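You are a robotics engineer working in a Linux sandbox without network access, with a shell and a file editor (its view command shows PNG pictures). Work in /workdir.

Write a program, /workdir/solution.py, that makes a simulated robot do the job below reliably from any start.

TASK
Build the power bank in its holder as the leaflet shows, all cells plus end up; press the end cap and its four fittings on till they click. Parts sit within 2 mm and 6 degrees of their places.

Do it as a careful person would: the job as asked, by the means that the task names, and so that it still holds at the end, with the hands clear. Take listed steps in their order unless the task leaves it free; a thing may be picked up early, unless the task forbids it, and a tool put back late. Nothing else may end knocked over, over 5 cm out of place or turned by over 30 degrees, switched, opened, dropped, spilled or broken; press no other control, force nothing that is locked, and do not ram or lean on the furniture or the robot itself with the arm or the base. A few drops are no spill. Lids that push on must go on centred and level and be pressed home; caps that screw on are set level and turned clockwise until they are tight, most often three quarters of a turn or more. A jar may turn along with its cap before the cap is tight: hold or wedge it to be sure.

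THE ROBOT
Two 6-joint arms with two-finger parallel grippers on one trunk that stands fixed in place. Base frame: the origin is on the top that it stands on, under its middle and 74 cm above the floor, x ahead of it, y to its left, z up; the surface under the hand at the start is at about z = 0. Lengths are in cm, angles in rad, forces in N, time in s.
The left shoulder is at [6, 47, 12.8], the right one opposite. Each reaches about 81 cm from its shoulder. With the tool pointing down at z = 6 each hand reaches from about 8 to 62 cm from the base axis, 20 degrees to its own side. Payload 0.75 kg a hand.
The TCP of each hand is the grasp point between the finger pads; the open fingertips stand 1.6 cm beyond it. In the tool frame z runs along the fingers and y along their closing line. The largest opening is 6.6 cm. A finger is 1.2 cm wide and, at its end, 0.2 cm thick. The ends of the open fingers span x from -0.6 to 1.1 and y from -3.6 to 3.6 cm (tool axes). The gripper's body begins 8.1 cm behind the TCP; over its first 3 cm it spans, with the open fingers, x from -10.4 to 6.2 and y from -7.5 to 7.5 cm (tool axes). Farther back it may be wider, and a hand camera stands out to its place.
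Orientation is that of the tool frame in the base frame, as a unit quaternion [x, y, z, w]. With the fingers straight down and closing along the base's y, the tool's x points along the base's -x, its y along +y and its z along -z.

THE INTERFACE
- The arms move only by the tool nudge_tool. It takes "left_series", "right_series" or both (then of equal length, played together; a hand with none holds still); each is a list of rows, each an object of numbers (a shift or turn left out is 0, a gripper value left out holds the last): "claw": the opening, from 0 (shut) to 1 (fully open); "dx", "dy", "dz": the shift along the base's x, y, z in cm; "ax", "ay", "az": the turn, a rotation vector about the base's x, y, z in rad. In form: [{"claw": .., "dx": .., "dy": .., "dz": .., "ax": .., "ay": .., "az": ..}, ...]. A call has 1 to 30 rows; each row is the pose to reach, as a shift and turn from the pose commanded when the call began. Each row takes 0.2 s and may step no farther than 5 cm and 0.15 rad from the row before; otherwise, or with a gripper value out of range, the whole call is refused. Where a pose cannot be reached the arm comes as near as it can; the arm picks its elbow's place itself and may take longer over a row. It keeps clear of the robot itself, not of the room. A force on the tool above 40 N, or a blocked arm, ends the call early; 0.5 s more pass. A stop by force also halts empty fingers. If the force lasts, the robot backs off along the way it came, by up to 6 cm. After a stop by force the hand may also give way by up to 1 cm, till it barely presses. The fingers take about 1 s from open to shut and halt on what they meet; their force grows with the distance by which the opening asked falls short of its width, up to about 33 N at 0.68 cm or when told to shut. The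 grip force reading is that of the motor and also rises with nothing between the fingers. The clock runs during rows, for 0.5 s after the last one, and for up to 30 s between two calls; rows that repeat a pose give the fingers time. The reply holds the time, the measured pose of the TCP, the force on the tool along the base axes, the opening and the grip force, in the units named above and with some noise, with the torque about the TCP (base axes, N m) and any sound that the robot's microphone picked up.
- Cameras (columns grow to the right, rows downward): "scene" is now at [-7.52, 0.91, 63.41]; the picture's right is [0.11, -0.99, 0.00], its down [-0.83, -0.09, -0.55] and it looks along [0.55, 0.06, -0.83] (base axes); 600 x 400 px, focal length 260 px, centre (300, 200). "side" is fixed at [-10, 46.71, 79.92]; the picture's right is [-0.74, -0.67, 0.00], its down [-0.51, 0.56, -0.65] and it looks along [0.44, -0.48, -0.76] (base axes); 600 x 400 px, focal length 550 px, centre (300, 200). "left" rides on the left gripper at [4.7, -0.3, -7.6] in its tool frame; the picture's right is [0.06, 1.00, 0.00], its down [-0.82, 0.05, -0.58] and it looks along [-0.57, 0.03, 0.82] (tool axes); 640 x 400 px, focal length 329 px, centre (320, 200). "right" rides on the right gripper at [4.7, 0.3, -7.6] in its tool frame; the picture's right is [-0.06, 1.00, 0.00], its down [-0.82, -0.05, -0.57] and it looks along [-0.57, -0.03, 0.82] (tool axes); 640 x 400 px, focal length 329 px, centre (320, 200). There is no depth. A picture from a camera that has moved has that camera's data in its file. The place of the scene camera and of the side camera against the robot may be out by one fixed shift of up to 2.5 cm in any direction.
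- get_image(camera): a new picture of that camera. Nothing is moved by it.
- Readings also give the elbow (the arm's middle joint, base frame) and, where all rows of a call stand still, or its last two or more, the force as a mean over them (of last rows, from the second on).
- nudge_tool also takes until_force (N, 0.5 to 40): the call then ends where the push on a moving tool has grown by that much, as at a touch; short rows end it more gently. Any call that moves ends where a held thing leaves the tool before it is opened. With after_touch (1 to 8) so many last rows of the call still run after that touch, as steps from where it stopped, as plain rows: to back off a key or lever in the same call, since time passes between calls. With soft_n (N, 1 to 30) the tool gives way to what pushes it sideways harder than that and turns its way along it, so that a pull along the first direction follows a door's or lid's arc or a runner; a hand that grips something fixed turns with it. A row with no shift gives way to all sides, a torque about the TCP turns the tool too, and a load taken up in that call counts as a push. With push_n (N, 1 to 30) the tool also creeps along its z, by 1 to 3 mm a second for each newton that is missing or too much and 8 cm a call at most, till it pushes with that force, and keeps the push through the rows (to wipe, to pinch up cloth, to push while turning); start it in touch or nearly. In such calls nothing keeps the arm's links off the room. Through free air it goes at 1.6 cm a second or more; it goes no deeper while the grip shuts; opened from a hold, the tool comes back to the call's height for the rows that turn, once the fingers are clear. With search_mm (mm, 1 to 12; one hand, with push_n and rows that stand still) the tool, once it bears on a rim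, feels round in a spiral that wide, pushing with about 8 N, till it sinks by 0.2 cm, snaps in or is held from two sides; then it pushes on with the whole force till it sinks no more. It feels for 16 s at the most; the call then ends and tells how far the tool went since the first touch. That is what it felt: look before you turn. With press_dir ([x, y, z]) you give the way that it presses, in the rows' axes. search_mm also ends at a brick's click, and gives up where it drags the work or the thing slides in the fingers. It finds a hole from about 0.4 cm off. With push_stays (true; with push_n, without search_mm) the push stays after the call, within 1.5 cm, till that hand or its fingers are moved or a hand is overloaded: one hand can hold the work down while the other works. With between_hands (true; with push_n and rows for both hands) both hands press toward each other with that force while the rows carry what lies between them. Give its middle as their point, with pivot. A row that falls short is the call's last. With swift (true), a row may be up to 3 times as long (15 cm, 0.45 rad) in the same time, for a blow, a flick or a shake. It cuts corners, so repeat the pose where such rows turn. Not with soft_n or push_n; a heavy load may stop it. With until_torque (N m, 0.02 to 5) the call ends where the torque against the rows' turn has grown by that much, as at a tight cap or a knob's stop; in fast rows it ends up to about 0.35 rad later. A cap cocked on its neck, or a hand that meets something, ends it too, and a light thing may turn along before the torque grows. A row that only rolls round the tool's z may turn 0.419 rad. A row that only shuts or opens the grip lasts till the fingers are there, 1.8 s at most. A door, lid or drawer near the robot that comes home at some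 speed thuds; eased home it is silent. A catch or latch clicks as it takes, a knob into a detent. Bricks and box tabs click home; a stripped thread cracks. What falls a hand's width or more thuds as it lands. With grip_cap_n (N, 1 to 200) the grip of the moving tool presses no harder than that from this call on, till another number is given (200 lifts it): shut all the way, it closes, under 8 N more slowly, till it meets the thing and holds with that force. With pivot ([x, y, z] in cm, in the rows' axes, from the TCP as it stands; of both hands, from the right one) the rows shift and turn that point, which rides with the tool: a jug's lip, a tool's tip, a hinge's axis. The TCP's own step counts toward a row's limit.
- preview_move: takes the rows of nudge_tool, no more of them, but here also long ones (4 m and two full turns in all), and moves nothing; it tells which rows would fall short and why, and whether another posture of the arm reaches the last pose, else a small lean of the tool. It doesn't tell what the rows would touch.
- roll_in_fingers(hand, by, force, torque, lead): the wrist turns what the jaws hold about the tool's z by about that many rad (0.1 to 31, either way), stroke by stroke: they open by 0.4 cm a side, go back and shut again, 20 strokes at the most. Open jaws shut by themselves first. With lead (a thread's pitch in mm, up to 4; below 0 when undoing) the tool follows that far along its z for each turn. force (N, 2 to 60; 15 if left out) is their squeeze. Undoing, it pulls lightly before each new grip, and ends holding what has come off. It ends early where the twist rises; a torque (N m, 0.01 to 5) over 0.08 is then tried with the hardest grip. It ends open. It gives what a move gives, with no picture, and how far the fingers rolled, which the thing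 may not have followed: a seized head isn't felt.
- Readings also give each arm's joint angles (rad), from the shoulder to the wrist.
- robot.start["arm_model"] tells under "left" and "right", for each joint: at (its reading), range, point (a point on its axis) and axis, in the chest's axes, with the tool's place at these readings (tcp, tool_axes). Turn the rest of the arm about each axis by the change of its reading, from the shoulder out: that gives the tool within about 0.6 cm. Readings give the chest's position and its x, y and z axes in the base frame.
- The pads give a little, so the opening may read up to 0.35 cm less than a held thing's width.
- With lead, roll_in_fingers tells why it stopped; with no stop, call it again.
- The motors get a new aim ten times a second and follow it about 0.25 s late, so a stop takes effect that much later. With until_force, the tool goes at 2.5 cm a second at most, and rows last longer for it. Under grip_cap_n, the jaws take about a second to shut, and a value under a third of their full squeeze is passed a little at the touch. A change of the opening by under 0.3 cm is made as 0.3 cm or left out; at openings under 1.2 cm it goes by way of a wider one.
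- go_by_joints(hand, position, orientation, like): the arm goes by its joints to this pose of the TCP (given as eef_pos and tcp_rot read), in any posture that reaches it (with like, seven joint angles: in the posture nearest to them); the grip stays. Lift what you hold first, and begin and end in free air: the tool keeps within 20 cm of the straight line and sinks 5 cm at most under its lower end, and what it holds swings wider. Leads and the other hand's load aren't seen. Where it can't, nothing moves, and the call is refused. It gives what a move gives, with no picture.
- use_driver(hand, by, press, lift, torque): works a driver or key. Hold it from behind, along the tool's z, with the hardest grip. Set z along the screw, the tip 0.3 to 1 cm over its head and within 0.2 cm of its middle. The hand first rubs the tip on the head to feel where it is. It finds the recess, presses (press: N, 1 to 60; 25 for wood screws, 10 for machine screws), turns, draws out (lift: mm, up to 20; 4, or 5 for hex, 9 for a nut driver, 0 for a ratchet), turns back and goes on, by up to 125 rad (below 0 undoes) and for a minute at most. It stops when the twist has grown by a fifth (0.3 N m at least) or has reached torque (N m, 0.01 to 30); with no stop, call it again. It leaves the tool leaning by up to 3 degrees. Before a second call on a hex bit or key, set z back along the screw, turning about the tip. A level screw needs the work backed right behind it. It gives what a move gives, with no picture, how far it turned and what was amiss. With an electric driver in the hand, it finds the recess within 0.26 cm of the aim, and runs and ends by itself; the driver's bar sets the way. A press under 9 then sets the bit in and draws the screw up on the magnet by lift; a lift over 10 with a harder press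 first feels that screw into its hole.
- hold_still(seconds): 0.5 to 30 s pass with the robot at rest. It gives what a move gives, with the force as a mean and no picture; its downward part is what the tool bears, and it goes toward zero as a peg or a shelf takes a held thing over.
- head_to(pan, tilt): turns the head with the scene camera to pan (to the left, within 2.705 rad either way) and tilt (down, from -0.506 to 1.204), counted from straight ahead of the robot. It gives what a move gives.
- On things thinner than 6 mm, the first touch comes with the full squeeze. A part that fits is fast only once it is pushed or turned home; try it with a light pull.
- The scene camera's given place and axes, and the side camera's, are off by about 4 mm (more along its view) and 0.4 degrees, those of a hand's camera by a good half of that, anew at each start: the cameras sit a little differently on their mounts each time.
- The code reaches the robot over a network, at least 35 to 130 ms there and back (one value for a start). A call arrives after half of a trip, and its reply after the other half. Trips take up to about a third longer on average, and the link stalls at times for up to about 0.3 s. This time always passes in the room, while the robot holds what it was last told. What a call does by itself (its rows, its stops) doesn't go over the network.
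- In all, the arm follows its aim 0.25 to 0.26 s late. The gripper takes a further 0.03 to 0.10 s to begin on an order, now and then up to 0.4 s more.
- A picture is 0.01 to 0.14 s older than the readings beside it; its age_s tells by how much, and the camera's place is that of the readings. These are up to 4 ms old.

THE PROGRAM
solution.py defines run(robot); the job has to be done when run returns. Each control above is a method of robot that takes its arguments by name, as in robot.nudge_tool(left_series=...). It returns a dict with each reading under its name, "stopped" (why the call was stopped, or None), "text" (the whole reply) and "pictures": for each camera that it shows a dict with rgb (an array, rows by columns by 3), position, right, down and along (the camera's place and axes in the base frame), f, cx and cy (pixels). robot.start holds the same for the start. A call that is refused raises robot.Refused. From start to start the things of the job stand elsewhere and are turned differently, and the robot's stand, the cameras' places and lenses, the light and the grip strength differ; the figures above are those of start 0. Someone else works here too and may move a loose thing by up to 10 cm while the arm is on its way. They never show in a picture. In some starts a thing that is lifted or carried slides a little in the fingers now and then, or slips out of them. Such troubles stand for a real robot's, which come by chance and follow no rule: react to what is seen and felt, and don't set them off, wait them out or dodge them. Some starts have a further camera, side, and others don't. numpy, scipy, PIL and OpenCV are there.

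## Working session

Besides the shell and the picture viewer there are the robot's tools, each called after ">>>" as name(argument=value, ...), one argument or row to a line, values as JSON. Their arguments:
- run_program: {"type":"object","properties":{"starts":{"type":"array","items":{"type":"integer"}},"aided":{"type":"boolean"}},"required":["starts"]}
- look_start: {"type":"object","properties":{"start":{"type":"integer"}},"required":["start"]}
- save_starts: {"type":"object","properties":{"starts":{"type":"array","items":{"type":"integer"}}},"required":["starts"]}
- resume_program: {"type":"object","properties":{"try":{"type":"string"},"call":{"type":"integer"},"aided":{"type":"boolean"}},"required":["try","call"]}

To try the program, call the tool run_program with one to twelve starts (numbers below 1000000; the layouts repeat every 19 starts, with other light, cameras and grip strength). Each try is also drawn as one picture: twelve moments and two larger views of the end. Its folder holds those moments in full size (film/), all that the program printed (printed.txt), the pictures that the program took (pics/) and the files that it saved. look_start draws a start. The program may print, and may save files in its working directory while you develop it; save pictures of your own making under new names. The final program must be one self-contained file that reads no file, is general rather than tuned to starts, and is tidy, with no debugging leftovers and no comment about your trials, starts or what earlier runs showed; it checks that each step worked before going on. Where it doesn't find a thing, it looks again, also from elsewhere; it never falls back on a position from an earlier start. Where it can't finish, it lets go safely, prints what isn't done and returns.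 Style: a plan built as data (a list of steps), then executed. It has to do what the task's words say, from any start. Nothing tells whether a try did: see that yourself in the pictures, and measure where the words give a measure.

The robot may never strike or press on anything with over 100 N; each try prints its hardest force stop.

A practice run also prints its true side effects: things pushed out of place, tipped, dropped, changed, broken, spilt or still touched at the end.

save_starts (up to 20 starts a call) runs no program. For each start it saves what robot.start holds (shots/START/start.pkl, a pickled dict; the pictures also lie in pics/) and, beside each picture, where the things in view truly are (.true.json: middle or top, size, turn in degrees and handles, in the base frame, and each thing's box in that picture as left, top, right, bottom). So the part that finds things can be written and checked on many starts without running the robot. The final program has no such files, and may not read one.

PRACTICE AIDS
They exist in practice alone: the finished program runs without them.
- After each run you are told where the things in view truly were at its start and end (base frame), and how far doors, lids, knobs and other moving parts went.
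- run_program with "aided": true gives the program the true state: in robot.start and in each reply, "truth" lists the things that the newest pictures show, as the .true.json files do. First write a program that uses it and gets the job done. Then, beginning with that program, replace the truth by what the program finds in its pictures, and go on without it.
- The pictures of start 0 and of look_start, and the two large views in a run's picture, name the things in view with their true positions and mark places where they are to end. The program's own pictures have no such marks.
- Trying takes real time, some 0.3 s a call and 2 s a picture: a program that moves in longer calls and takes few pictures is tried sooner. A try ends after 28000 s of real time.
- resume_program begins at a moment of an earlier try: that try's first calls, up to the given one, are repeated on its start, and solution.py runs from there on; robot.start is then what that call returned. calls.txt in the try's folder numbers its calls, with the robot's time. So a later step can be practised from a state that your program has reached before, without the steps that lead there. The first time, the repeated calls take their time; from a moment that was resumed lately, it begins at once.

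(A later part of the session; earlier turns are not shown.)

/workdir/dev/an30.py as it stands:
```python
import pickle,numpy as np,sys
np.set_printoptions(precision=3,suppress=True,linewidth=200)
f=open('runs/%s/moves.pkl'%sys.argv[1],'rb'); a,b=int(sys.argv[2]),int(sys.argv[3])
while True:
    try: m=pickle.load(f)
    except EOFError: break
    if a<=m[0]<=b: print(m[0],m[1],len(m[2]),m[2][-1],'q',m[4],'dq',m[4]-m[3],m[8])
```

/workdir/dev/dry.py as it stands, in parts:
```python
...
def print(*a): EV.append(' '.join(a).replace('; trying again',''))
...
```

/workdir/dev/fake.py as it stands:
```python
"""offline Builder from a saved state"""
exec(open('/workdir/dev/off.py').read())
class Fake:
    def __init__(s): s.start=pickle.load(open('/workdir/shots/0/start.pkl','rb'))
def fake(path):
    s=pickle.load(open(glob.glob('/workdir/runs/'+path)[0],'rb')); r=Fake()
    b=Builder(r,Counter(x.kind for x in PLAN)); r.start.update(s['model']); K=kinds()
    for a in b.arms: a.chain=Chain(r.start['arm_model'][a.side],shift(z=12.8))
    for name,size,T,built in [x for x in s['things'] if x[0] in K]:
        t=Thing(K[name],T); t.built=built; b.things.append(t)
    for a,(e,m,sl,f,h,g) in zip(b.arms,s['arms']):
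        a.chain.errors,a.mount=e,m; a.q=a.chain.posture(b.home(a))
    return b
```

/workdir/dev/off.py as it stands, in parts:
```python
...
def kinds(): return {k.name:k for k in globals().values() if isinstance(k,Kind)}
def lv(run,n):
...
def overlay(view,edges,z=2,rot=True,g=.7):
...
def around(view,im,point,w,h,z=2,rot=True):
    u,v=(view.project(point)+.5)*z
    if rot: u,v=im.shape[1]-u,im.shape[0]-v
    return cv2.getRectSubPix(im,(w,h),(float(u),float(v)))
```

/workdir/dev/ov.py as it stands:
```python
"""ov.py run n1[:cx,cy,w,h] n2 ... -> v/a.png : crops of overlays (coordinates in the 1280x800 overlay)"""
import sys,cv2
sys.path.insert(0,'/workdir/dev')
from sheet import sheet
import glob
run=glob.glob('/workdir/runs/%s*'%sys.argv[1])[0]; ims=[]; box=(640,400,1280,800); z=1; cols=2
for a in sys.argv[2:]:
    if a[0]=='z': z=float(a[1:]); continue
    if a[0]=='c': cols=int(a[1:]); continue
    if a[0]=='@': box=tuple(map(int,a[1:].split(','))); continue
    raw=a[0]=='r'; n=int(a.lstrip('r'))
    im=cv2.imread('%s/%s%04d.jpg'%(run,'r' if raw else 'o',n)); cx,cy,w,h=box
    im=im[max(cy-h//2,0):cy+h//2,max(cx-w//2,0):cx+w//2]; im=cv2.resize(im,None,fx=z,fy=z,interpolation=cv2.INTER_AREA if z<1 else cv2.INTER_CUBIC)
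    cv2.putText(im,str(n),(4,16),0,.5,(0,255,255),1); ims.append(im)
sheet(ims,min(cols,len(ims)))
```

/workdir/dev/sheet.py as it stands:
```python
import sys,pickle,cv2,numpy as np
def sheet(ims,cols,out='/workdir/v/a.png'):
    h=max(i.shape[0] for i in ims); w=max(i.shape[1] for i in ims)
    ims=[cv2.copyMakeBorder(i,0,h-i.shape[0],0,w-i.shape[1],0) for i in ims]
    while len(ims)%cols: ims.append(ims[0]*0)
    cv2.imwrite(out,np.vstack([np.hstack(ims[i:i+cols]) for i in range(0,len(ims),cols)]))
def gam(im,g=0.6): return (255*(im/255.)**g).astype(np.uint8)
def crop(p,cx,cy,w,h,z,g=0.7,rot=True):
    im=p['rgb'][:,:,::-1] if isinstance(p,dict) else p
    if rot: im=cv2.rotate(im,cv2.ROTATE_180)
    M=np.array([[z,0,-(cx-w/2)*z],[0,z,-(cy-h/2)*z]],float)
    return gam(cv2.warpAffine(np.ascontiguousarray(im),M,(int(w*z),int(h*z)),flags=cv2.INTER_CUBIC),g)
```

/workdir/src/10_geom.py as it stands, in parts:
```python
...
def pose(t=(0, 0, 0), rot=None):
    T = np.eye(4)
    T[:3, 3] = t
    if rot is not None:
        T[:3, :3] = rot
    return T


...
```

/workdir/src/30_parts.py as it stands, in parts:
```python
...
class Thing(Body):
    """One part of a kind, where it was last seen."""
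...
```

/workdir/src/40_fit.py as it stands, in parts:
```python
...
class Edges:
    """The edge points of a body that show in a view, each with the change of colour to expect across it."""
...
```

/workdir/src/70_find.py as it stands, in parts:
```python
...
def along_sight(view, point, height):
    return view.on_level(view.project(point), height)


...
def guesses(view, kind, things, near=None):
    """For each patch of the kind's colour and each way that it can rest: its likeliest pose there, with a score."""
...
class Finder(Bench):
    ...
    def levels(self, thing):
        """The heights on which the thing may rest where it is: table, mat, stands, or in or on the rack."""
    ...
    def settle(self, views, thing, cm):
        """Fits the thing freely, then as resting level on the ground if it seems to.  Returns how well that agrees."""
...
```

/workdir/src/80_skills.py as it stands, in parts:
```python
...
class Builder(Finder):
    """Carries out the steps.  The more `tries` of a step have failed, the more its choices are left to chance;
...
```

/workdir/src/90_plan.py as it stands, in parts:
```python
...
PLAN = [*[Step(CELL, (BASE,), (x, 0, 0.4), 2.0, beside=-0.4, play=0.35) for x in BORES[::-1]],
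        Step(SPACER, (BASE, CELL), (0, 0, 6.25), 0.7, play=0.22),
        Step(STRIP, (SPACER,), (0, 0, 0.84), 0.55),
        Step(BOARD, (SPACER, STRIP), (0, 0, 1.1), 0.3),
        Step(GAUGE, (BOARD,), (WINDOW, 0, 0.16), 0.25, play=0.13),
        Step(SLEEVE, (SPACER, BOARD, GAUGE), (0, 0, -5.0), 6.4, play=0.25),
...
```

```bash
cd /workdir && sed -n 780,850p runs/028_start81/log.txt | cut -c1-170; python3 dev/an30.py 028_start81 473 481; python3 dev/ov.py 028_start76 @640,400,1280,800 z.5 c2 1156 1159 1161 && echo done
```

```text
 PICK 814 red button right [7.68 5.93 0.58] tilt 0 gap 1.4 tool z [ 0. -0. -1.]
  locate 816 red button agree 0.89 moved [ 0.9  1.6 -0.1] mm [ 0. -0.  0.] deg at [ 7.77  6.09 -0.  ] tilt 0.0
  locate 818 red button agree 0.94 moved [-0.2  0.3 -0.2] mm [-0.  -0.1  0. ] deg at [ 7.75  6.12 -0.02] tilt 0.1
  locate 818 red button agree 0.97 moved [ 0.1  0.5 -0.6] mm [ 0.7 -1.7  0. ] deg at [ 7.76  6.17 -0.08] tilt 1.9
  locate 818 red button agree 0.94 moved [-0.1 -0.  -0.1] mm [-0. -0.  0.] deg at [ 7.75  6.11 -0.01] tilt 0.0
  locate 822 red button agree 0.97 moved [-0.   0.  -0.1] mm [-0.  0. -0.] deg at [ 7.75  6.11 -0.02] tilt 0.0
   creep 823 T z 3.79 err [1.3 1.3 2.2] mm [ 0.2 -0.4 -0. ] deg F [0.9, 4.6, 4.5]
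   creep 824   z 3.09 err [ 0.  -0.2 -0. ] mm [ 0.4 -0.4  0.1] deg F [1.2, 4.9, 5.7]
   creep 825 T z 2.54 err [-1.2  0.1 -1.4] mm [-0.   0.1  0. ] deg F [-0.9, -10.2, 2.4]
   creep 826   z 2.09 err [-0.5 -0.4 -0.5] mm [0.2 0.5 0.3] deg F [-0.2, 10.7, 3.0]
  jaws [-0.  -0.   0.1] mm [ 0.   0.2 -0.1] deg w 1.06
  grip 830 True agree 1.00 moved [0.  0.  0.1] mm [-0.  0. -0.] deg w 1.06
  tips in part [0.58 0.58]
  grip 832 True agree 1.00 moved [-0.1 -0.  -0.2] mm [ 0.  -0.2  0. ] deg w 1.06
  locate 832 end cap agree 0.88 moved [0.1 0.5 0.1] mm [-0.  0. -0.] deg at [21.23 -0.79  9.44] tilt 0.2
  grip 834 True agree 0.69 moved [0.2 0.1 0.2] mm [-0.   0.2  0. ] deg w 1.06
  locate 834 end cap agree 0.95 moved [-0.2 -0.5  0.2] mm [-0.  0. -0.] deg at [21.21 -0.85  9.46] tilt 0.2
  grip 837 True agree 0.89 moved [-0.2 -0.  -0.3] mm [ 0.  -0.3  0. ] deg w 1.06
  locate 837 end cap agree 0.95 moved [ 0.  -0.1  0.1] mm [-0. -0. -0.] deg at [21.22 -0.85  9.47] tilt 0.2
   creep 838 T z 13.89 err [-0.6  2.4  1.7] mm [0.7 0.1 0.1] deg F [1.0, 3.6, 6.5]
   creep 839 T z 13.49 err [ 1.   0.6 -0.2] mm [-0.  -0.3 -0.2] deg F [0.3, 4.4, 4.9]
   creep 840   z 13.19 err [ 0.2 -0.5  0.2] mm [-0.3 -0.3 -0. ] deg F [2.1, 3.3, 5.9]
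   creep 841   z 12.94 err [-0.  -0.1 -0.2] mm [-0.1 -0.3 -0. ] deg F [1.9, 4.0, 6.3]
   creep 842   z 12.69 err [-0.1 -0.   0.2] mm [-0.3 -0.3  0.1] deg F [2.3, 3.2, 6.6]
   creep 843   z 12.51 err [ 0.1 -0.1 -0.5] mm [-0.2 -0.3  0.1] deg F [1.2, 3.2, 5.6]
   creep 844   z 12.26 err [-0.2 -0.1  0.6] mm [-0.2 -0.3  0.1] deg F [1.7, 2.8, 5.7]
   creep 845   z 12.12 err [-0.1 -0.  -0.2] mm [-0.2 -0.3  0.1] deg F [0.7, 2.6, 5.2]
   creep 846   z 11.90 err [-0.   0.3  1. ] mm [-0.1 -0.3 -0. ] deg F [1.1, 4.4, 9.2]
   creep 847   z 11.79 err [0.3 0.4 1.5] mm [-0.2 -0.3 -0. ] deg F [1.4, 5.9, 12.1]
   creep 848   z 11.75 err [0.4 0.6 1.8] mm [ 0.2 -0.3 -0. ] deg F [4.3, 9.4, 16.6]
  SINK 848 from [-0.1 -0.   7.7] mm [-0.3 -0.3  0.1] deg rests -0.01 owed 0.43 now [ 0.4  0.6 -0.1] mm [ 0.2 -0.3 -0. ] deg
   call 855 {} {'stopped': 'stopped in row 1 (right hand): the force on the tool passed its limit at 40 N (the readings are from after the stop); the commanded pose is no
  PRESS 6 steps, clicked False [-0.8 -0.4  0.1] mm [ 0.4 -0.4 -0. ] deg
  jaws [0.1 0.2 0.2] mm [-0.  0. -0.] deg w 2.05
  locate 860 red button agree 1.00 moved [-0.3 -0.4  0. ] mm [-0. -0. -0.] deg at [21.24 -4.19  9.94] tilt 0.2
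  locate 860 red button agree 1.00 moved [-0.4  0.5 -0.3] mm [0.1 0.1 0. ] deg at [21.19 -4.14  9.9 ] tilt 0.1
  locate 862 red button agree 0.99 moved [ 0.2 -0.   0.2] mm [-0.  0. -0.] deg at [21.21 -4.15  9.93] tilt 0.1
  locate 862 red button agree 1.00 moved [ 0.2 -0.3  0.7] mm [0.4 0.2 0. ] deg at [21.23 -4.17 10.  ] tilt 0.5
  locate 862 end cap agree 0.99 moved [-0. -0.  0.] mm [-0. -0.  0.] deg at [21.21 -0.89  9.49] tilt 0.2
RESULT red button True [ 0.1 -0.3  0.3] mm [-0.5  0.  -0. ] deg
 PUSHHOME 862
   creep 864 T z 14.07 err [-0.1  1.2  2. ] mm [0.2 0.2 0.1] deg F [1.0, 3.4, 6.5]
   creep 865   z 13.57 err [ 0.2  0.9 -0.7] mm [0.4 0.2 0.1] deg F [0.1, 4.5, 6.4]
   creep 866   z 13.07 err [ 0.2 -0.6 -0.3] mm [0.2 0.2 0.1] deg F [0.8, 3.3, 4.5]
   creep 867   z 12.84 err [ 0.2 -0.3  0.5] mm [0.2 0.2 0.1] deg F [0.9, 3.7, 6.1]
   creep 868   z 12.69 err [-0.3  0.   0.4] mm [0.4 0.2 0.1] deg F [1.7, 1.0, 6.6]
   call 869 {} {'heard': 'snap'} F [0.8, 4.1, 9.5]
   creep 869   z 12.53 err [0.2 0.  0.9] mm [0.4 0.2 0.1] deg F [0.8, 4.1, 9.5]
   creep 870   z 12.42 err [0.4 0.3 1.9] mm [0.5 0.1 0.1] deg F [2.1, 5.0, 14.2]
   creep 871   z 12.40 err [0.6 0.6 1.9] mm [0.6 0.1 0.1] deg F [4.0, 7.4, 18.2]
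  SINK 871 from [ 0.2 -0.6  5.7] mm [0.2 0.2 0.1] deg rests 0.12 owed 0.46 now [0.6 0.6 1.2] mm [0.6 0.1 0.1] deg
  PRESS -1 steps, clicked True [0. 0. 0.] mm [0. 0. 0.] deg
  locate 875 red button agree 1.00 moved [-0.1  0.5 -0.2] mm [-0.  0. -0.] deg at [21.25 -4.15  9.95] tilt 0.2
  locate 875 red button agree 1.00 moved [-0.1  0.2 -0.6] mm [0.1 0.1 0. ] deg at [21.24 -4.13  9.89] tilt 0.2
  locate 877 red button agree 0.99 moved [ 0.  -0.   0.1] mm [-0. -0. -0.] deg at [21.24 -4.13  9.9 ] tilt 0.2
  locate 877 red button agree 1.00 moved [ 0.   0.1 -0.2] mm [0.3 0.5 0. ] deg at [21.24 -4.12  9.88] tilt 0.6
  locate 877 end cap agree 0.98 moved [-0.  -0.   0.1] mm [-0.  -0.   0.1] deg at [21.2  -0.85  9.49] tilt 0.2
RESULT red button True [-0.1 -0.3 -0.8] mm [-0.7 -0.3 -0.1] deg
SAVED s12.pkl call 877
STEP 13 yellow lens 877 time 1492 cpu 111
 PICK 877 yellow lens right [ 18.24 -24.99   0.88] tilt 0 gap 1.4 tool z [ 0.  0. -1.]
  locate 879 yellow lens agree 1.00 moved [-0.1 -0.7  0.1] mm [0. 0. 0.] deg at [ 18.23 -25.06   0.31] tilt 0.0
  locate 881 yellow lens agree 1.00 moved [0.3 0.  0.7] mm [-0. -0. -0.] deg at [ 18.26 -25.06   0.39] tilt 0.0
  locate 881 yellow lens agree 1.00 moved [ 0.1 -0.4  1.4] mm [ 0.6 -0.9  0. ] deg at [ 18.27 -25.1    0.52] tilt 1.1
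  locate 881 yellow lens agree 0.98 moved [-0.2 -0.2  0.3] mm [-0. -0. -0.] deg at [ 18.27 -25.04   0.33] tilt 0.0
  locate 884 yellow lens agree 0.99 moved [-0.1 -0.4  0.5] mm [-0.  0. -0.] deg at [ 18.26 -25.08   0.38] tilt 0.0
   creep 885 T z 4.19 err [ 0.5 -0.7  0.2] mm [ 0.2 -0.3 -0. ] deg F [1.0, 0.9, 6.7]
   creep 886   z 3.49 err [-0.1  1.   0.3] mm [ 0.2 -0.5  0.4] deg F [1.6, 1.9, 7.3]
   creep 887 T z 2.94 err [-1.1  0.2 -0.6] mm [-0.   0.4 -0.1] deg F [-0.1, 1.6, 6.2]
   creep 888   z 2.49 err [-0.3  0.4 -0.1] mm [-0.1  0.5 -0.2] deg F [0.0, 2.1, 7.0]
  jaws [ 0.4 -0.5  0.1] mm [-0.2  0.  -0. ] deg w 1.06
473 right 7 [-0.02   0.115  4.989  0.013 -0.002  0.004] q [ 1.397  0.689  1.329  0.879  0.789 -1.436] dq [ 0.001 -0.042 -0.039 -0.087  0.065  0.123] False
475 right 28 [-3.425  3.234  1.209 -1.412  1.317 -1.94 ] q [1.452 0.904 0.762 0.656 1.187 1.637] dq [ 0.055  0.215 -0.567 -0.223  0.398  3.073] False
476 right 6 [-0.853  0.419 -0.17  -0.049  0.172 -0.351] q [1.471 0.823 1.035 0.772 0.899 1.86 ] dq [ 0.02  -0.081  0.273  0.116 -0.288  0.223] False
478 right 4 [ 0.024  0.132  4.751  0.028 -0.003 -0.   ] q [1.473 0.781 0.973 0.724 0.961 1.939] dq [ 0.002 -0.042 -0.063 -0.048  0.061  0.079] False
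479 right 4 [ 0.478 -0.271 -4.    -0.003  0.018 -0.006] q [1.465 0.78  1.055 0.797 0.892 1.841] dq [-0.008 -0.001  0.083  0.074 -0.068 -0.097] False
481 right 3 [ 0.061  0.013 -0.817 -0.003 -0.004  0.004] q [1.464 0.779 1.065 0.808 0.882 1.821] dq [-0.001 -0.001  0.009  0.011 -0.01  -0.02 ] False
done
```

View /workdir/v/a.png

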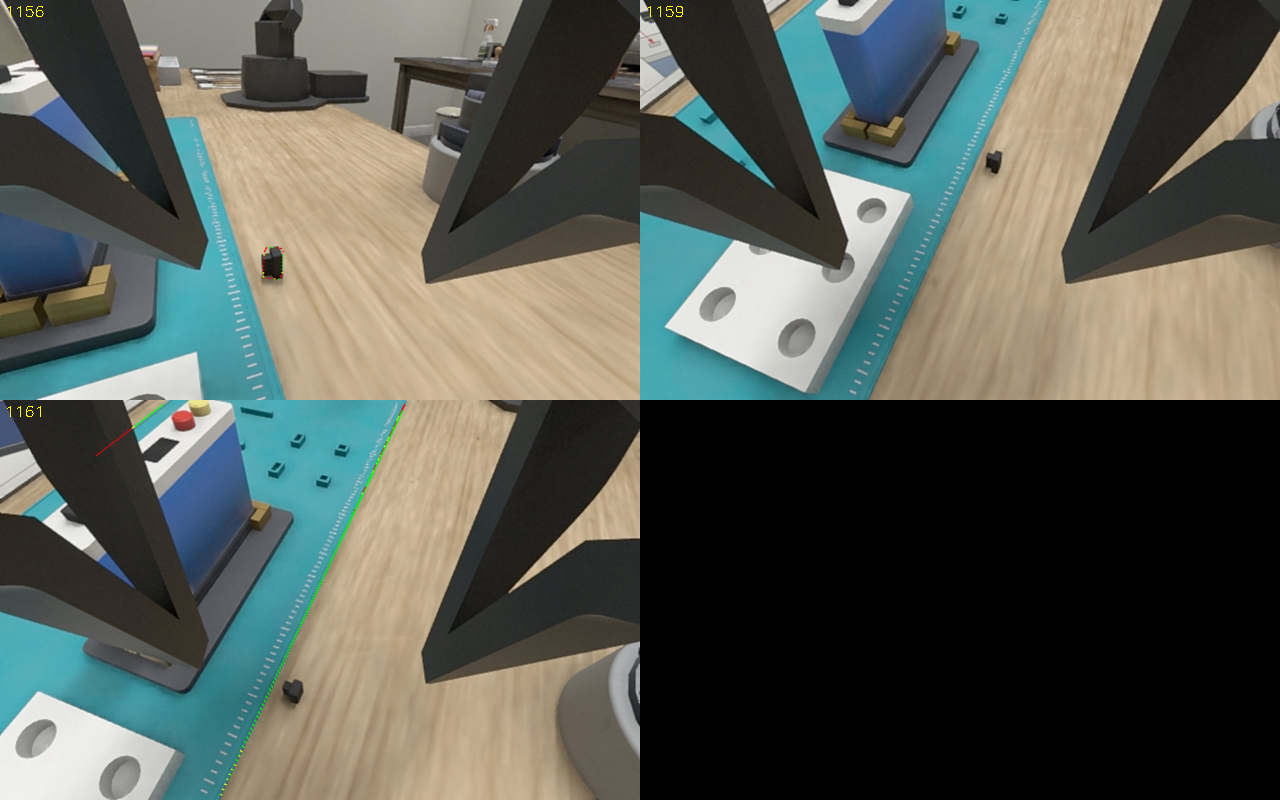

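```bash
cd /workdir && cat src/40_fit.py | sed -n 60,262p
```

```text
        for slab in body.slabs:
            near = np.linalg.norm(np.clip(eye, slab.lo, slab.hi) - eye)
            found.append(slab.samples(eye, spacing * max(near, 6) / view.f))
        self.p, self.way = (np.vstack(part) for part in zip(*found))
        uv, normal, depth = self.project()
        self.keep(view.inside(uv, 4) & (depth > 2))
        uv, normal, depth = self.project()
        n = len(uv)
        probes = np.vstack([uv + normal * s for s in (-0.4, 0.4, -2.0, 2.0)])
        reach, colour = view.look(probes, scene if body in scene else [body, *scene])
        reach, colour = reach.reshape(4, n), colour.reshape(4, n, 4)
        shading, colour = colour[0, :, 3] == colour[1, :, 3], colour[..., :3]
        slack = 0.04 + 2.5 * depth / view.f
        slack = slack + 0.25 * np.abs(self.way[:, 2])
        shows = (reach[:2].min(0) > depth - slack) & (np.abs(reach[:2] - depth).min(0) < slack) & (reach.min(0) > depth - 1.5)
        change, wide = colour[1] - colour[0], colour[3] - colour[2]
        alone = np.linalg.norm(change - wide, axis=1) < 0.4 * np.linalg.norm(change, axis=1)
        grey = change.mean(1, keepdims=True)
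        hue = [c / (c.mean(1, keepdims=True) + 0.08) for c in colour[:2]]
        tinted = np.linalg.norm(np.diff(hue[1] - hue[0], axis=1), axis=1)[:, None] > 0.3
        self.tint = unit(np.where(tinted, change - 0.7 * grey, change))
        self.contrast = np.abs((change * self.tint).sum(1))
        self.trust = np.where(alone, 1.0, 0.25) * np.where(tinted[:, 0] | (np.abs(grey[:, 0]) > 0.3), 1.0, 0.6)
        self.trust[shading] *= 0.25
        free = ~view.hand.at(view.hand.near, uv) if view.hand is not None else True
        self.keep(shows & free & (self.contrast > 0.05))

    def __len__(self):
        return len(self.p)

    def keep(self, which):
        for key in ('p', 'way', 'tint', 'contrast', 'trust'):
            if hasattr(self, key):
                setattr(self, key, getattr(self, key)[which])

    def project(self):
        to_view = inv(self.view.T) @ self.body.T
        p, way = apply(to_view, self.p), self.way @ to_view[:3, :3].T
        depth = np.maximum(p[:, 2:], 0.5)
        along = unit(way[:, :2] - p[:, :2] * way[:, 2:] / depth)
        return p[:, :2] / depth * self.view.f + self.view.centre, along[:, ::-1] * (1, -1), p[:, 2]

    def slopes(self, span):
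        """Offsets across each edge point, and how strongly the picture changes there as expected."""
        uv, normal, _ = self.project()
        s = np.arange(-span - 2, span + 2.1, 0.5)
        line = uv[:, None] + normal[:, None] * s[:, None]
        aside = normal[:, None, ::-1] * (1, -1)
        profile = sum(self.view.sample(line + aside * k) for k in (-1.2, 0, 1.2)) / 3
        slope = gaussian_filter1d(np.einsum('nsc,nc->ns', profile, self.tint), 1.2, axis=1, order=1) * 2
        level = gaussian_filter1d(profile.mean(2), 3.0, axis=1)
        return s, slope, slope / (0.012 + 0.05 * level + 0.06 * self.contrast[:, None])

    def measure(self, span):
        """Finds each point's edge in the picture: where it lies, and how sure that is."""
        uv, normal, _ = self.project()
        s, slope, strength = self.slopes(span)
        mid, left, right = slope[:, 1:-1], slope[:, :-2], slope[:, 2:]
        strength, s = strength[:, 1:-1], s[1:-1]
        score = np.where((mid > left) & (mid >= right) & (strength > 0.12),
                         np.minimum(np.abs(strength), 2.0) ** 0.7 * np.exp(-(s / span) ** 2), 0)
        row, best = np.arange(len(uv)), score.argmax(1)
        l, m, r = left[row, best], mid[row, best], right[row, best]
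        offset = s[best] + np.clip(0.25 * (r - l) / np.maximum(2 * m - l - r, 1e-9), -0.25, 0.25)
        self.seen, self.normal = uv + normal * offset[:, None], normal
        self.sure = np.where(score[row, best] > 0, np.minimum(strength[row, best], 1.0), 0)

    def misfit(self):
        """The pixel errors, and their derivatives by a motion of the body in the camera's frame."""
        p = apply(inv(self.view.T) @ self.body.T, self.p)
        xy = p[:, :2] / p[:, 2:]
        error = ((xy * self.view.f + self.view.centre - self.seen) * self.normal).sum(1)
        by_shift = np.c_[self.normal, -(xy * self.normal).sum(1)] * self.view.f / p[:, 2:]
        return error, np.c_[by_shift, np.cross(p, by_shift)]

    def agreement(self):
        """The share of the expected edges that the picture shows where they should be."""
        if not len(self):
            return 0.0
        self.measure(2.0)
        good = (np.abs(self.misfit()[0]) < 1.0) * np.minimum(self.sure * 3, 1)
        return float((good * self.trust).sum() / self.trust.sum())


def pooled(edges):
    """The agreement of all these edges together; none if they are too few to tell."""
    count = sum(map(len, edges))
    return sum(e.agreement() * len(e) for e in edges) / count if count > 10 else 0.0


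def adjoint(T):
    """Carries a small motion (shift, turn) from the frame T into the frame that T is given in."""
    R, t = T[:3, :3], T[:3, 3]
    return np.block([[R, np.cross(t, R, axisb=0, axisc=0)], [np.zeros((3, 3)), R]])


def spread(cm, deg):
    """The covariance of a pose that is unsure by these shifts and turns."""
    return np.diag(np.maximum(np.r_[np.broadcast_to(cm, 3), np.broadcast_to(deg, 3) * DEG], 1e-4) ** 2)


class Free:
    """An unknown motion of some views and bodies together, about the frame `about`, with its covariance."""

    def __init__(self, members, about, cov):
        self.members, self.about, self.cov = members, about.copy(), cov
        self.weight, self.x = np.linalg.inv(cov), np.zeros(6)

    def advance(self, dx):
        motion = self.about @ step6(dx) @ inv(self.about)
        self.about = self.about @ step6(dx)
        self.x = self.x + dx
        for member in self.members:
            member.T = tidy(motion @ member.T)


def solve(edges, frees, scale):
    """One robust Gauss-Newton step."""
    H = block_diag(*[f.weight for f in frees])
    g = H @ np.concatenate([f.x for f in frees])
    for e in edges:
        error, by_motion = e.misfit()
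        J = np.hstack([by_motion @ adjoint(inv(e.view.T) @ f.about) * ((e.body in f.members) - (e.view in f.members))
                       for f in frees])
        w = e.sure * e.trust / (1 + (error / scale) ** 2) ** 2 / max(scale, 1.0) ** 2
        H += J.T @ (J * w[:, None])
        g += J.T @ (w * error)
    covariance = np.linalg.inv(H)
    dx = -covariance @ g
    for k, f in enumerate(frees):
        own = slice(6 * k, 6 * k + 6)
        f.advance(dx[own])
        f.cov = covariance[own, own]


def refine(pairs, frees, scene, spans=(6, 4, 2.5, 2)):
    """Moves the unknowns until each (view, body) pair lines up.  Returns the pairs' edges."""
    edges = []
    for k, span in enumerate(spans):
        if k % 2 == 0:
            edges = [Edges(view, body, scene) for view, body in pairs]
        used = [e for e in edges if len(e)]
        for _ in range(2):
            for e in used:
                e.measure(span)
            for _ in range(2):
                solve(used, frees, span * 0.45)
    return edges


def best_slide(edges, reach):
    """The shift in the picture, up to `reach` pixels, at which these edges of one view match best."""
    view = edges[0].view
    uv, normal, _ = (np.concatenate(part) for part in zip(*[e.project() for e in edges]))
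    tint, contrast, trust = (np.concatenate([getattr(e, key) for e in edges]) for key in ('tint', 'contrast', 'trust'))
    some = np.arange(len(uv))[::len(uv) // 400 + 1]
    soft = cv2.GaussianBlur(view.rgb, (0, 0), 1.2)
    steps = np.arange(-reach, reach + 0.1, 1.5)
    slides = np.stack(np.meshgrid(steps, steps), -1).reshape(-1, 2)
    at = uv[some, None] + slides
    across = normal[some, None] * 1.5
    change = np.einsum('nsc,nc->ns', view.sample(at + across, soft) - view.sample(at - across, soft), tint[some])
    score = trust[some] @ np.clip(change / (0.03 + 0.35 * contrast[some, None]), -0.3, 1) / trust[some].sum()
    best = (score * (1 - 0.12 * (slides ** 2).sum(1) / reach ** 2)).argmax()
    return slides[best]


def rate_poses(edges, poses, blur):
    """How well the picture matches these edges with their body at each of many poses."""
    view, some = edges.view, slice(None, None, len(edges) // 120 + 1)
    to_view = (inv(view.T) @ poses).astype(np.float32)
    p, way = (np.asarray(v[some], np.float32) @ to_view[:, :3, :3].transpose(0, 2, 1) for v in (edges.p, edges.way))
    p += to_view[:, None, :3, 3]
    xy = p[..., :2] / np.maximum(p[..., 2:], 0.5)
    across = unit(way[..., :2] - xy * way[..., 2:])[..., ::-1] * (1, -1) * blur * 1.25
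    uv, soft = xy * view.f + view.centre, cv2.GaussianBlur(view.rgb, (0, 0), blur)
    change = np.einsum('snc,nc->sn', view.sample(uv + across, soft) - view.sample(uv - across, soft), edges.tint[some])
    score = np.clip(change / (0.03 + 0.35 * edges.contrast[some]), -0.3, 1) * view.inside(uv)
    return score @ edges.trust[some] / edges.trust[some].sum()


def motions(about, *ranges):
    """All motions about a frame that combine the given shifts along, and turns about, its axes."""
    grid = np.stack(np.meshgrid(*ranges, indexing='ij'), -1).reshape(-1, 6)
    steps = np.tile(np.eye(4), (len(grid), 1, 1))
    steps[:, :3, :3], steps[:, :3, 3] = Rotation.from_rotvec(grid[:, 3:]).as_matrix(), grid[:, :3]
    return about @ steps @ inv(about)


def best_few(edges, poses, blur, count):
    """The best of the poses that clearly differ from each other."""
    score, found = rate_poses(edges, poses, blur), []
    marks = np.c_[edges.p[::len(edges) // 8 + 1], np.ones(len(edges))[::len(edges) // 8 + 1]]
    places = (poses @ marks.T)[:, :3]
    pixel = np.linalg.norm(places[0].mean(1) - edges.view.pos) / edges.view.f
    while len(found) < count and score.max() > 0:
        best = score.argmax()
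        found.append(poses[best])
        score[np.abs(places - places[best]).max((1, 2)) < 4 * blur * pixel] = 0
    return found
```

```bash
cd /workdir && cat > dev/an33.py <<'E'
exec(open('/workdir/dev/fake.py').read())
run=sys.argv[1]; ns=list(map(int,sys.argv[2].split(','))); near=np.array(list(map(float,sys.argv[3].split(',')))+[1.]); kind=kinds()[sys.argv[4]]
views=[lv(run,n) for n in ns]; b=Builder(Fake(),Counter(x.kind for x in PLAN)); b.things=[t for t in views[-1].things if t.kind.name!='what may stand there' and not (t.kind is kind and not t.built and np.linalg.norm(t.middle-near)<2)]
found=[(*g,v) for v in views for g in guesses(v,kind,b.things,near)]; ims=[]
for score,T,view in sorted(found,key=lambda g:-g[0])[:15]:
    middle=Thing(kind,T).middle
    for level in b.levels(Thing(kind,T)):
        t=Thing(kind,pose(along_sight(view,middle,middle[2]+level-.3)-middle)@T); up0=t.T[:3,2]
        a=b.settle(views,t,.4); print(view.n,'score %.2f'%score,level,'up',up0,'->',t.T[:3,2],t.T[:3,0],t.middle,'agree %.2f mark %.2f'%(a,.5*score+a))
        if len(ims)<16:
            for v in views: ims.append(cv2.resize(around(v,overlay(v,[Edges(v,t,b.things)],4),t.middle,200,200,4),None,fx=1,fy=1))
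sheet(ims,4)
E
python3 dev/an33.py 028_start76 1159,1161 19.65,4.17 'port cover'
```

```text
1161 score 0.93 0.0 up [ 0.35 -0.91  0.21] -> [ 0.38 -0.91  0.17] [ 0.02 -0.17 -0.98] [19.69  4.33  0.91] agree 0.58 mark 1.04
1161 score 0.73 0.0 up [0.98 0.   0.21] -> [ 0.98 -0.02  0.21] [-0.21  0.05  0.98] [19.72  4.58  0.85] agree 0.55 mark 0.91
1159 score 0.71 0.0 up [ 0.23 -0.95  0.21] -> [ 0.3  -0.94  0.17] [ 0.01 -0.17 -0.98] [19.73  4.3   0.89] agree 0.59 mark 0.95
1159 score 0.66 0.0 up [-0. -0. -1.] -> [ 0. -0. -1.] [ 0.24 -0.97  0.  ] [20.01  4.08  0.48] agree 0.47 mark 0.80
1159 score 0.65 0.0 up [ 0.98 -0.08  0.21] -> [ 0.98 -0.06  0.17] [-0.18 -0.03  0.98] [19.78  4.3   0.62] agree 0.33 mark 0.65
1159 score 0.63 0.0 up [0. 0. 1.] -> [0. 0. 1.] [ 0.17 -0.99  0.  ] [19.93  4.11  0.54] agree 0.39 mark 0.71
1159 score 0.63 0.0 up [-0.86 -0.44  0.24] -> [-0.89 -0.37  0.25] [ 0.39 -0.92  0.02] [19.87  4.12  0.37] agree 0.47 mark 0.78
1159 score 0.62 0.0 up [0.97 0.03 0.24] -> [0.97 0.02 0.23] [ 0.02 -1.   -0.  ] [19.84  4.12  0.47] agree 0.30 mark 0.61
1161 score 0.60 0.0 up [ 0.39 -0.89  0.24] -> [ 0.41 -0.88  0.23] [-0.9  -0.43 -0.02] [19.6   4.15  0.45] agree 0.44 mark 0.74
1161 score 0.59 0.0 up [-0. -0. -1.] -> [ 0.  0. -1.] [ 0.52 -0.85 -0.  ] [20.09  4.09  0.48] agree 0.43 mark 0.72
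1161 score 0.57 0.0 up [-0.63 -0.74  0.24] -> [-0.57 -0.77  0.28] [ 0.8  -0.6  -0.02] [19.82  4.09  0.48] agree 0.27 mark 0.55
1161 score 0.57 0.0 up [0. 0. 1.] -> [-0. -0.  1.] [ 0.59 -0.81 -0.  ] [19.77  4.05  0.52] agree 0.45 mark 0.74
```

```bash
cd /workdir && ls && wc -l src/*.py && cat dev/build.sh && cat dev/hooks.py
```

```text
dev
keep
pics
runs
shots
solution.py
src
start0
v
  112 src/10_geom.py
  110 src/20_solid.py
  119 src/30_parts.py
  259 src/40_fit.py
   48 src/45_hand.py
  229 src/50_arm.py
   99 src/55_space.py
  166 src/60_bench.py
  298 src/70_find.py
  409 src/80_skills.py
   25 src/90_plan.py
   14 src/95_run.py
 1888 total
#!/bin/sh
# usage: build.sh [extra files appended after src/*.py; a .pkl is embedded as STATE]  -> solution.py
cd /workdir
python3 - "$@" <<'P'
import glob,sys,base64
fs=sorted(glob.glob('src/*.py'))+sys.argv[1:]
def text(f): return 'STATE=%r'%base64.b64encode(open(f,'rb').read()) if f.endswith('.pkl') else open(f).read().strip('\n')
open('solution.py','w').write('\n\n\n'.join(map(text,fs))+'\n')
compile(open('solution.py').read(),'solution.py','exec')
P
import pickle, time, traceback
np.set_printoptions(precision=2,suppress=True,linewidth=200)
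LOG=open('log.txt','w'); MOVES=open('moves.pkl','wb'); PICS=[]; T0=time.time(); NCALL=[0]
def log(*a):
    LOG.write(' '.join(str(x) for x in a)+'\n'); LOG.flush()
def v6(g): return '%s mm %s deg'%(np.round(g[:3]*10,1),np.round(g[3:]/DEG,1))
def draw(view,edges,name):
    z=2; im=(np.clip(view.rgb[:,:,::-1],0,1)**.7*255).astype(np.uint8); im=cv2.resize(im,None,fx=z,fy=z,interpolation=cv2.INTER_CUBIC)
    for e in edges:
        if not len(e): continue
        e.measure(2.0); uv=e.project()[0]; err=e.misfit()[0]
        for p,r,s in zip(uv,err,e.sure):
            q=(p+.5)*z-.5
            cv2.circle(im,(int(q[0]*16),int(q[1]*16)),16,(0,255,0) if s>0 and abs(r)<.6 else (0,255,255) if s>0 and abs(r)<1.2 else (0,0,255),-1,cv2.LINE_AA,4)
    cv2.imwrite(name,cv2.rotate(im,cv2.ROTATE_180),[1,85])
_send=Arm.send
def send(self,rows,width=None,**how):
    q0=self.q; r=_send(self,rows,width,**how); NCALL[0]+=1; o=self.reply
    pickle.dump((NCALL[0],self.side,np.array(rows),q0,self.q,torques(self),self.chain.bent(q0)[1],o['t'],bool(o['stopped']),how),MOVES); MOVES.flush()
    extra={k:v for k,v in o.items() if not k.startswith(('left','right','chest','head','text','pictures','truth')) and k!='t' and not k.startswith('stops') and v}
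    if extra or how: log('   call',NCALL[0],how,extra,'F',o[self.side+'_force'])
    return r
Arm.send=send
_view=Arm.view
LASTPOSE={}; QUIET=[0]; BENCH=[None]; LAST=[None]
def flush(v=None):
    if v is not None: draw(v,v.drawn,'o%04d.jpg'%v.n)
def view(self):
    v=_view(self); NCALL[0]+=1; v.n=NCALL[0]; v.side=self.side; v.drawn=[]; b=BENCH[0]
    pickle.dump(dict(png=cv2.imencode('.png',np.round(v.rgb*255).astype(np.uint8))[1],T=v.T,f=v.f,mount=self.mount,width=self.width,tool=self.T,side=self.side,
        held=b.things.index(self.held) if self.held else None,things=[(t.kind.name,t.kind.size,t.T,t.built) for t in b.things]),open('v%04d.pkl'%v.n,'wb'))
    return v
Arm.view=view
_init=Bench.__init__
def init(self,robot): _init(self,robot); BENCH[0]=self; START0[0]=robot.start
Bench.__init__=init
_refine=refine
def refine(pairs,*a,**k):
    e=_refine(pairs,*a,**k); v=pairs[-1][0]
    if hasattr(v,'n') and not QUIET[0]: v.drawn=[x for x in v.drawn if not any(x.body is y.body for y in e)]+[x for x in e if x.view is v]
    return e
def torques(a):
    J=a.chain.nominal(a.q)[1]; return J.T@np.r_[np.array(a.reply[a.side+'_force'])/100,a.reply[a.side+'_moment']]
_steer=Arm.steer
def steer(self,T,point,turning=False,gain=1.):
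    r=_steer(self,T,point,turning,gain); log('   creep',NCALL[0],'T' if turning else ' ','z %.2f'%T[2,3],'err',v6(-r),'F',self.reply[self.side+'_force']); return r
Arm.steer=steer
_locate=Bench.locate
def locate(self,views,things,*a,**k):
    T=things[0].T; r=_locate(self,views,things,*a,**k)
    if QUIET[0]: return r
    flush(views[-1]); LASTPOSE[id(things[0])]=things[0].T
    log('  locate',views[-1].n,things[0].kind.name,'agree %.2f'%r,'moved',v6(gap6(T,things[0].T)),'at',things[0].pos,'tilt %.1f'%(tilt_of(things[0].T)/DEG)); return r
Bench.locate=locate
_cg=Builder.check_grip
def check_grip(self,arm,view,*a,**k):
    g=arm.grip; r=None
    try: r=_cg(self,arm,view,*a,**k)
    finally:
        e=Edges(view,arm.held,self.things); view.drawn=[x for x in view.drawn if x.body is not arm.held]+[e]; flush(view)
        log('  grip',view.n,r,'agree %.2f'%e.agreement(),'moved',v6(gap6(np.eye(4),pose(-PAD)@arm.grip@inv(g)@pose(PAD))),'w',arm.width)
    return r
Builder.check_grip=check_grip
KINDS={k.name:k for k in (MAT,LEAFLET,RACK,HOLDER,BASE,CELL,SPACER,STRIP,BOARD,GAUGE,SLEEVE,CAP,RED,YELLOW,COVER)}
def save(b,name,**more):
    al=b.others(UNSEEN)
    pickle.dump(dict(things=[(t.kind.name,t.kind.size,t.T,t.built) for t in al[2:]],
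        arms=[(a.chain.errors,a.mount,a.slack,a.full,al.index(a.held) if a.held else None,a.grip) for a in b.arms],
        model={k:START0[0][k] for k in ('arm_model',)},n=NCALL[0],head=b.head,**more),open(name,'wb'))
    log('SAVED',name,'call',NCALL[0])
START0=[None]
def restore(robot,cls=None):
    import base64
    s=pickle.loads(base64.b64decode(STATE)); st=robot.start
    for k,v in s['model'].items(): st[k]=v
    pics=st.setdefault('pictures',{})
    n=0
    for side in ('left','right'):
        if side not in pics: pics[side]=robot.get_image(camera=side)['pictures'][side]; n+=1
    START0[0]=st
    b=Builder(robot,Counter(x.kind for x in PLAN)); NCALL[0]=s['n']+n; b.head=s['head']
    for name,size,T,built in s['things']:
        t=Thing(KINDS.get(name) or Kind(name,size,[]),T); t.built=built and name!='holder'; b.things.append(t)
    for a,(e,m,sl,f,h,g) in zip(b.arms,s['arms']):
        a.chain.errors,a.mount,a.slack,a.full,a.grip=e,m,sl,f,g; a.held=None if h is None else b.things[h]
    return b,s

def wrap_method(cls,name):
    def deco(f):
        old=getattr(cls,name); static=isinstance(cls.__dict__[name],staticmethod)
        new=lambda *a,**k: f(old,*a,**k)
        setattr(cls,name,staticmethod(new) if static else new)
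    return deco
@wrap_method(Finder,'identify')
def _(old,self,views,kind,near=None):
    QUIET[0]+=1
    try: r=old(self,views,kind,near)
    finally: QUIET[0]-=1
    if r:
        t=self.things[-1]; es=[Edges(v,t,self.things) for v in views]
        log('  FOUND',kind.name,t.middle,'z %.2f tilt %.0f yaw %.0f'%(t.pos[2],tilt_of(t.T)/DEG,yaw_of(t.T)/DEG),['%.2f'%e.agreement() for e in es])
        for v,e in zip(views,es):
            if hasattr(v,'n'): v.drawn.append(e); flush(v)
    return r
@wrap_method(Finder,'take_stock')
def _(old,self,views,point):
    log('EXAMINE',point,views[0].side,[v.n for v in views]); before=list(self.things); [flush(v) for v in views]; old(self,views,point)
    for t in before:
        if t not in self.things: log('  DROPPED',t.kind.name,t.middle)
@wrap_method(Finder,'overview')
def _(old,self):
    v=old(self); NCALL[0]+=1; pickle.dump(dict(png=cv2.imencode('.png',np.round(v.rgb*255).astype(np.uint8))[1],T=v.T,f=v.f,side='scene',held=None,tool=None,
        things=[(t.kind.name,t.kind.size,t.T,t.built) for t in self.things]),open('v%04d.pkl'%NCALL[0],'wb')); log('OVERVIEW',NCALL[0]); return v
@wrap_method(Finder,'find_fixtures')
def _(old,self):
    NCALL[0]+=1; old(self); log('CALIBRATED',self.one(HOLDER).pos,'head',v6(log6(self.head)),[a.chain.errors[:6]/DEG for a in self.arms],'time %.0f'%(time.time()-T0)); save(self,'cal.pkl')
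@wrap_method(Finder,'read_poles')
def _(old,self,cell,views):
    log('  POLES',[v.n for v in views],'tilt %.0f'%(tilt_of(cell.T)/DEG),[[m and round(float(m),2) for m in (plus_mark(v,cell,e,self.things) for v in views)] for e in (1,0)]); return old(self,cell,views)
@wrap_method(Builder,'sink')
def _(old,arm,T,point,depth,**k):
    e0=-arm.error(T,point); r=old(arm,T,point,depth,**k); log('  SINK',NCALL[0],'from',v6(e0),'rests %.2f owed %.2f'%r,'now',v6(-arm.error(T,point))); return r
@wrap_method(Arm,'press')
def _(old,self):
    T=self.T; n=NCALL[0]; old(self); log('  PRESS',NCALL[0]-n-1,'steps, clicked',self.clicked,v6(gap6(T,self.T)))
@wrap_method(Arm,'jaws')
def _(old,self,w):
    T=self.T; old(self,w); log('  jaws',v6(gap6(T,self.T)),'w',self.width)
@wrap_method(Builder,'pick')
def _(old,self,m):
    T=m.thing.T@m.hold; log(' PICK',NCALL[0],m.thing.kind.name,m.arm.side,m.thing.middle,'tilt %.0f'%(tilt_of(m.thing.T)/DEG),'gap',m.gap,'tool z',T[:3,2]); old(self,m); log('  tips in part',apply(inv(m.arm.grip),TIPS)[:,2])
@wrap_method(Builder,'set_down')
def _(old,self,m,goal):
    log(' SETDOWN',NCALL[0],m.thing.kind.name,goal[:3,3]); old(self,m,goal)
@wrap_method(Builder,'inspect')
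def _(old,self,m,step):
    ok=False
    try: old(self,m,step); ok=True
    finally: log('RESULT',step.kind.name,ok,v6(log6(inv(self.goal(step)@m.turn)@LASTPOSE[id(m.thing)])) if id(m.thing) in LASTPOSE else '')
@wrap_method(Builder,'push_home')
def _(old,self,m,step):
    log(' PUSHHOME',NCALL[0]); old(self,m,step)
@wrap_method(Builder,'correct_range')
def _(old,arm,lower):
    log('  RANGE %.2f'%lower); old(arm,lower)
@wrap_method(Bench,'track')
def _(old,self,views,view,*a):
    old(self,views,view,*a)
    if view not in views: log('  UNUSED',view.n)
@wrap_method(Builder,'do')
def _(old,self,step):
    i=[k for k,x in enumerate(PLAN) if x is step][0]; log('STEP',i,step.kind.name,NCALL[0],'time %.0f cpu %.0f'%(time.time()-T0,time.process_time()))
    try: r=old(self,step)
    except Exception as e:
        log(traceback.format_exc())
        raise e if isinstance(e,Trouble) else Trouble('CRASH %r'%e)
    save(self,'s%d.pkl'%i,step=i); return r
@wrap_method(Finder,'search')
def _(old,self,*a):
    n=NCALL[0]; old(self,*a)
    if NCALL[0]>n+2: log('SEARCHED time %.0f cpu %.0f'%(time.time()-T0,time.process_time())); save(self,'f%d.pkl'%NCALL[0],step=sum(t.built for t in self.things)-2)
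_print=print
def print(*a):
    _print(*a); log('PRINT',NCALL[0],*a)
```

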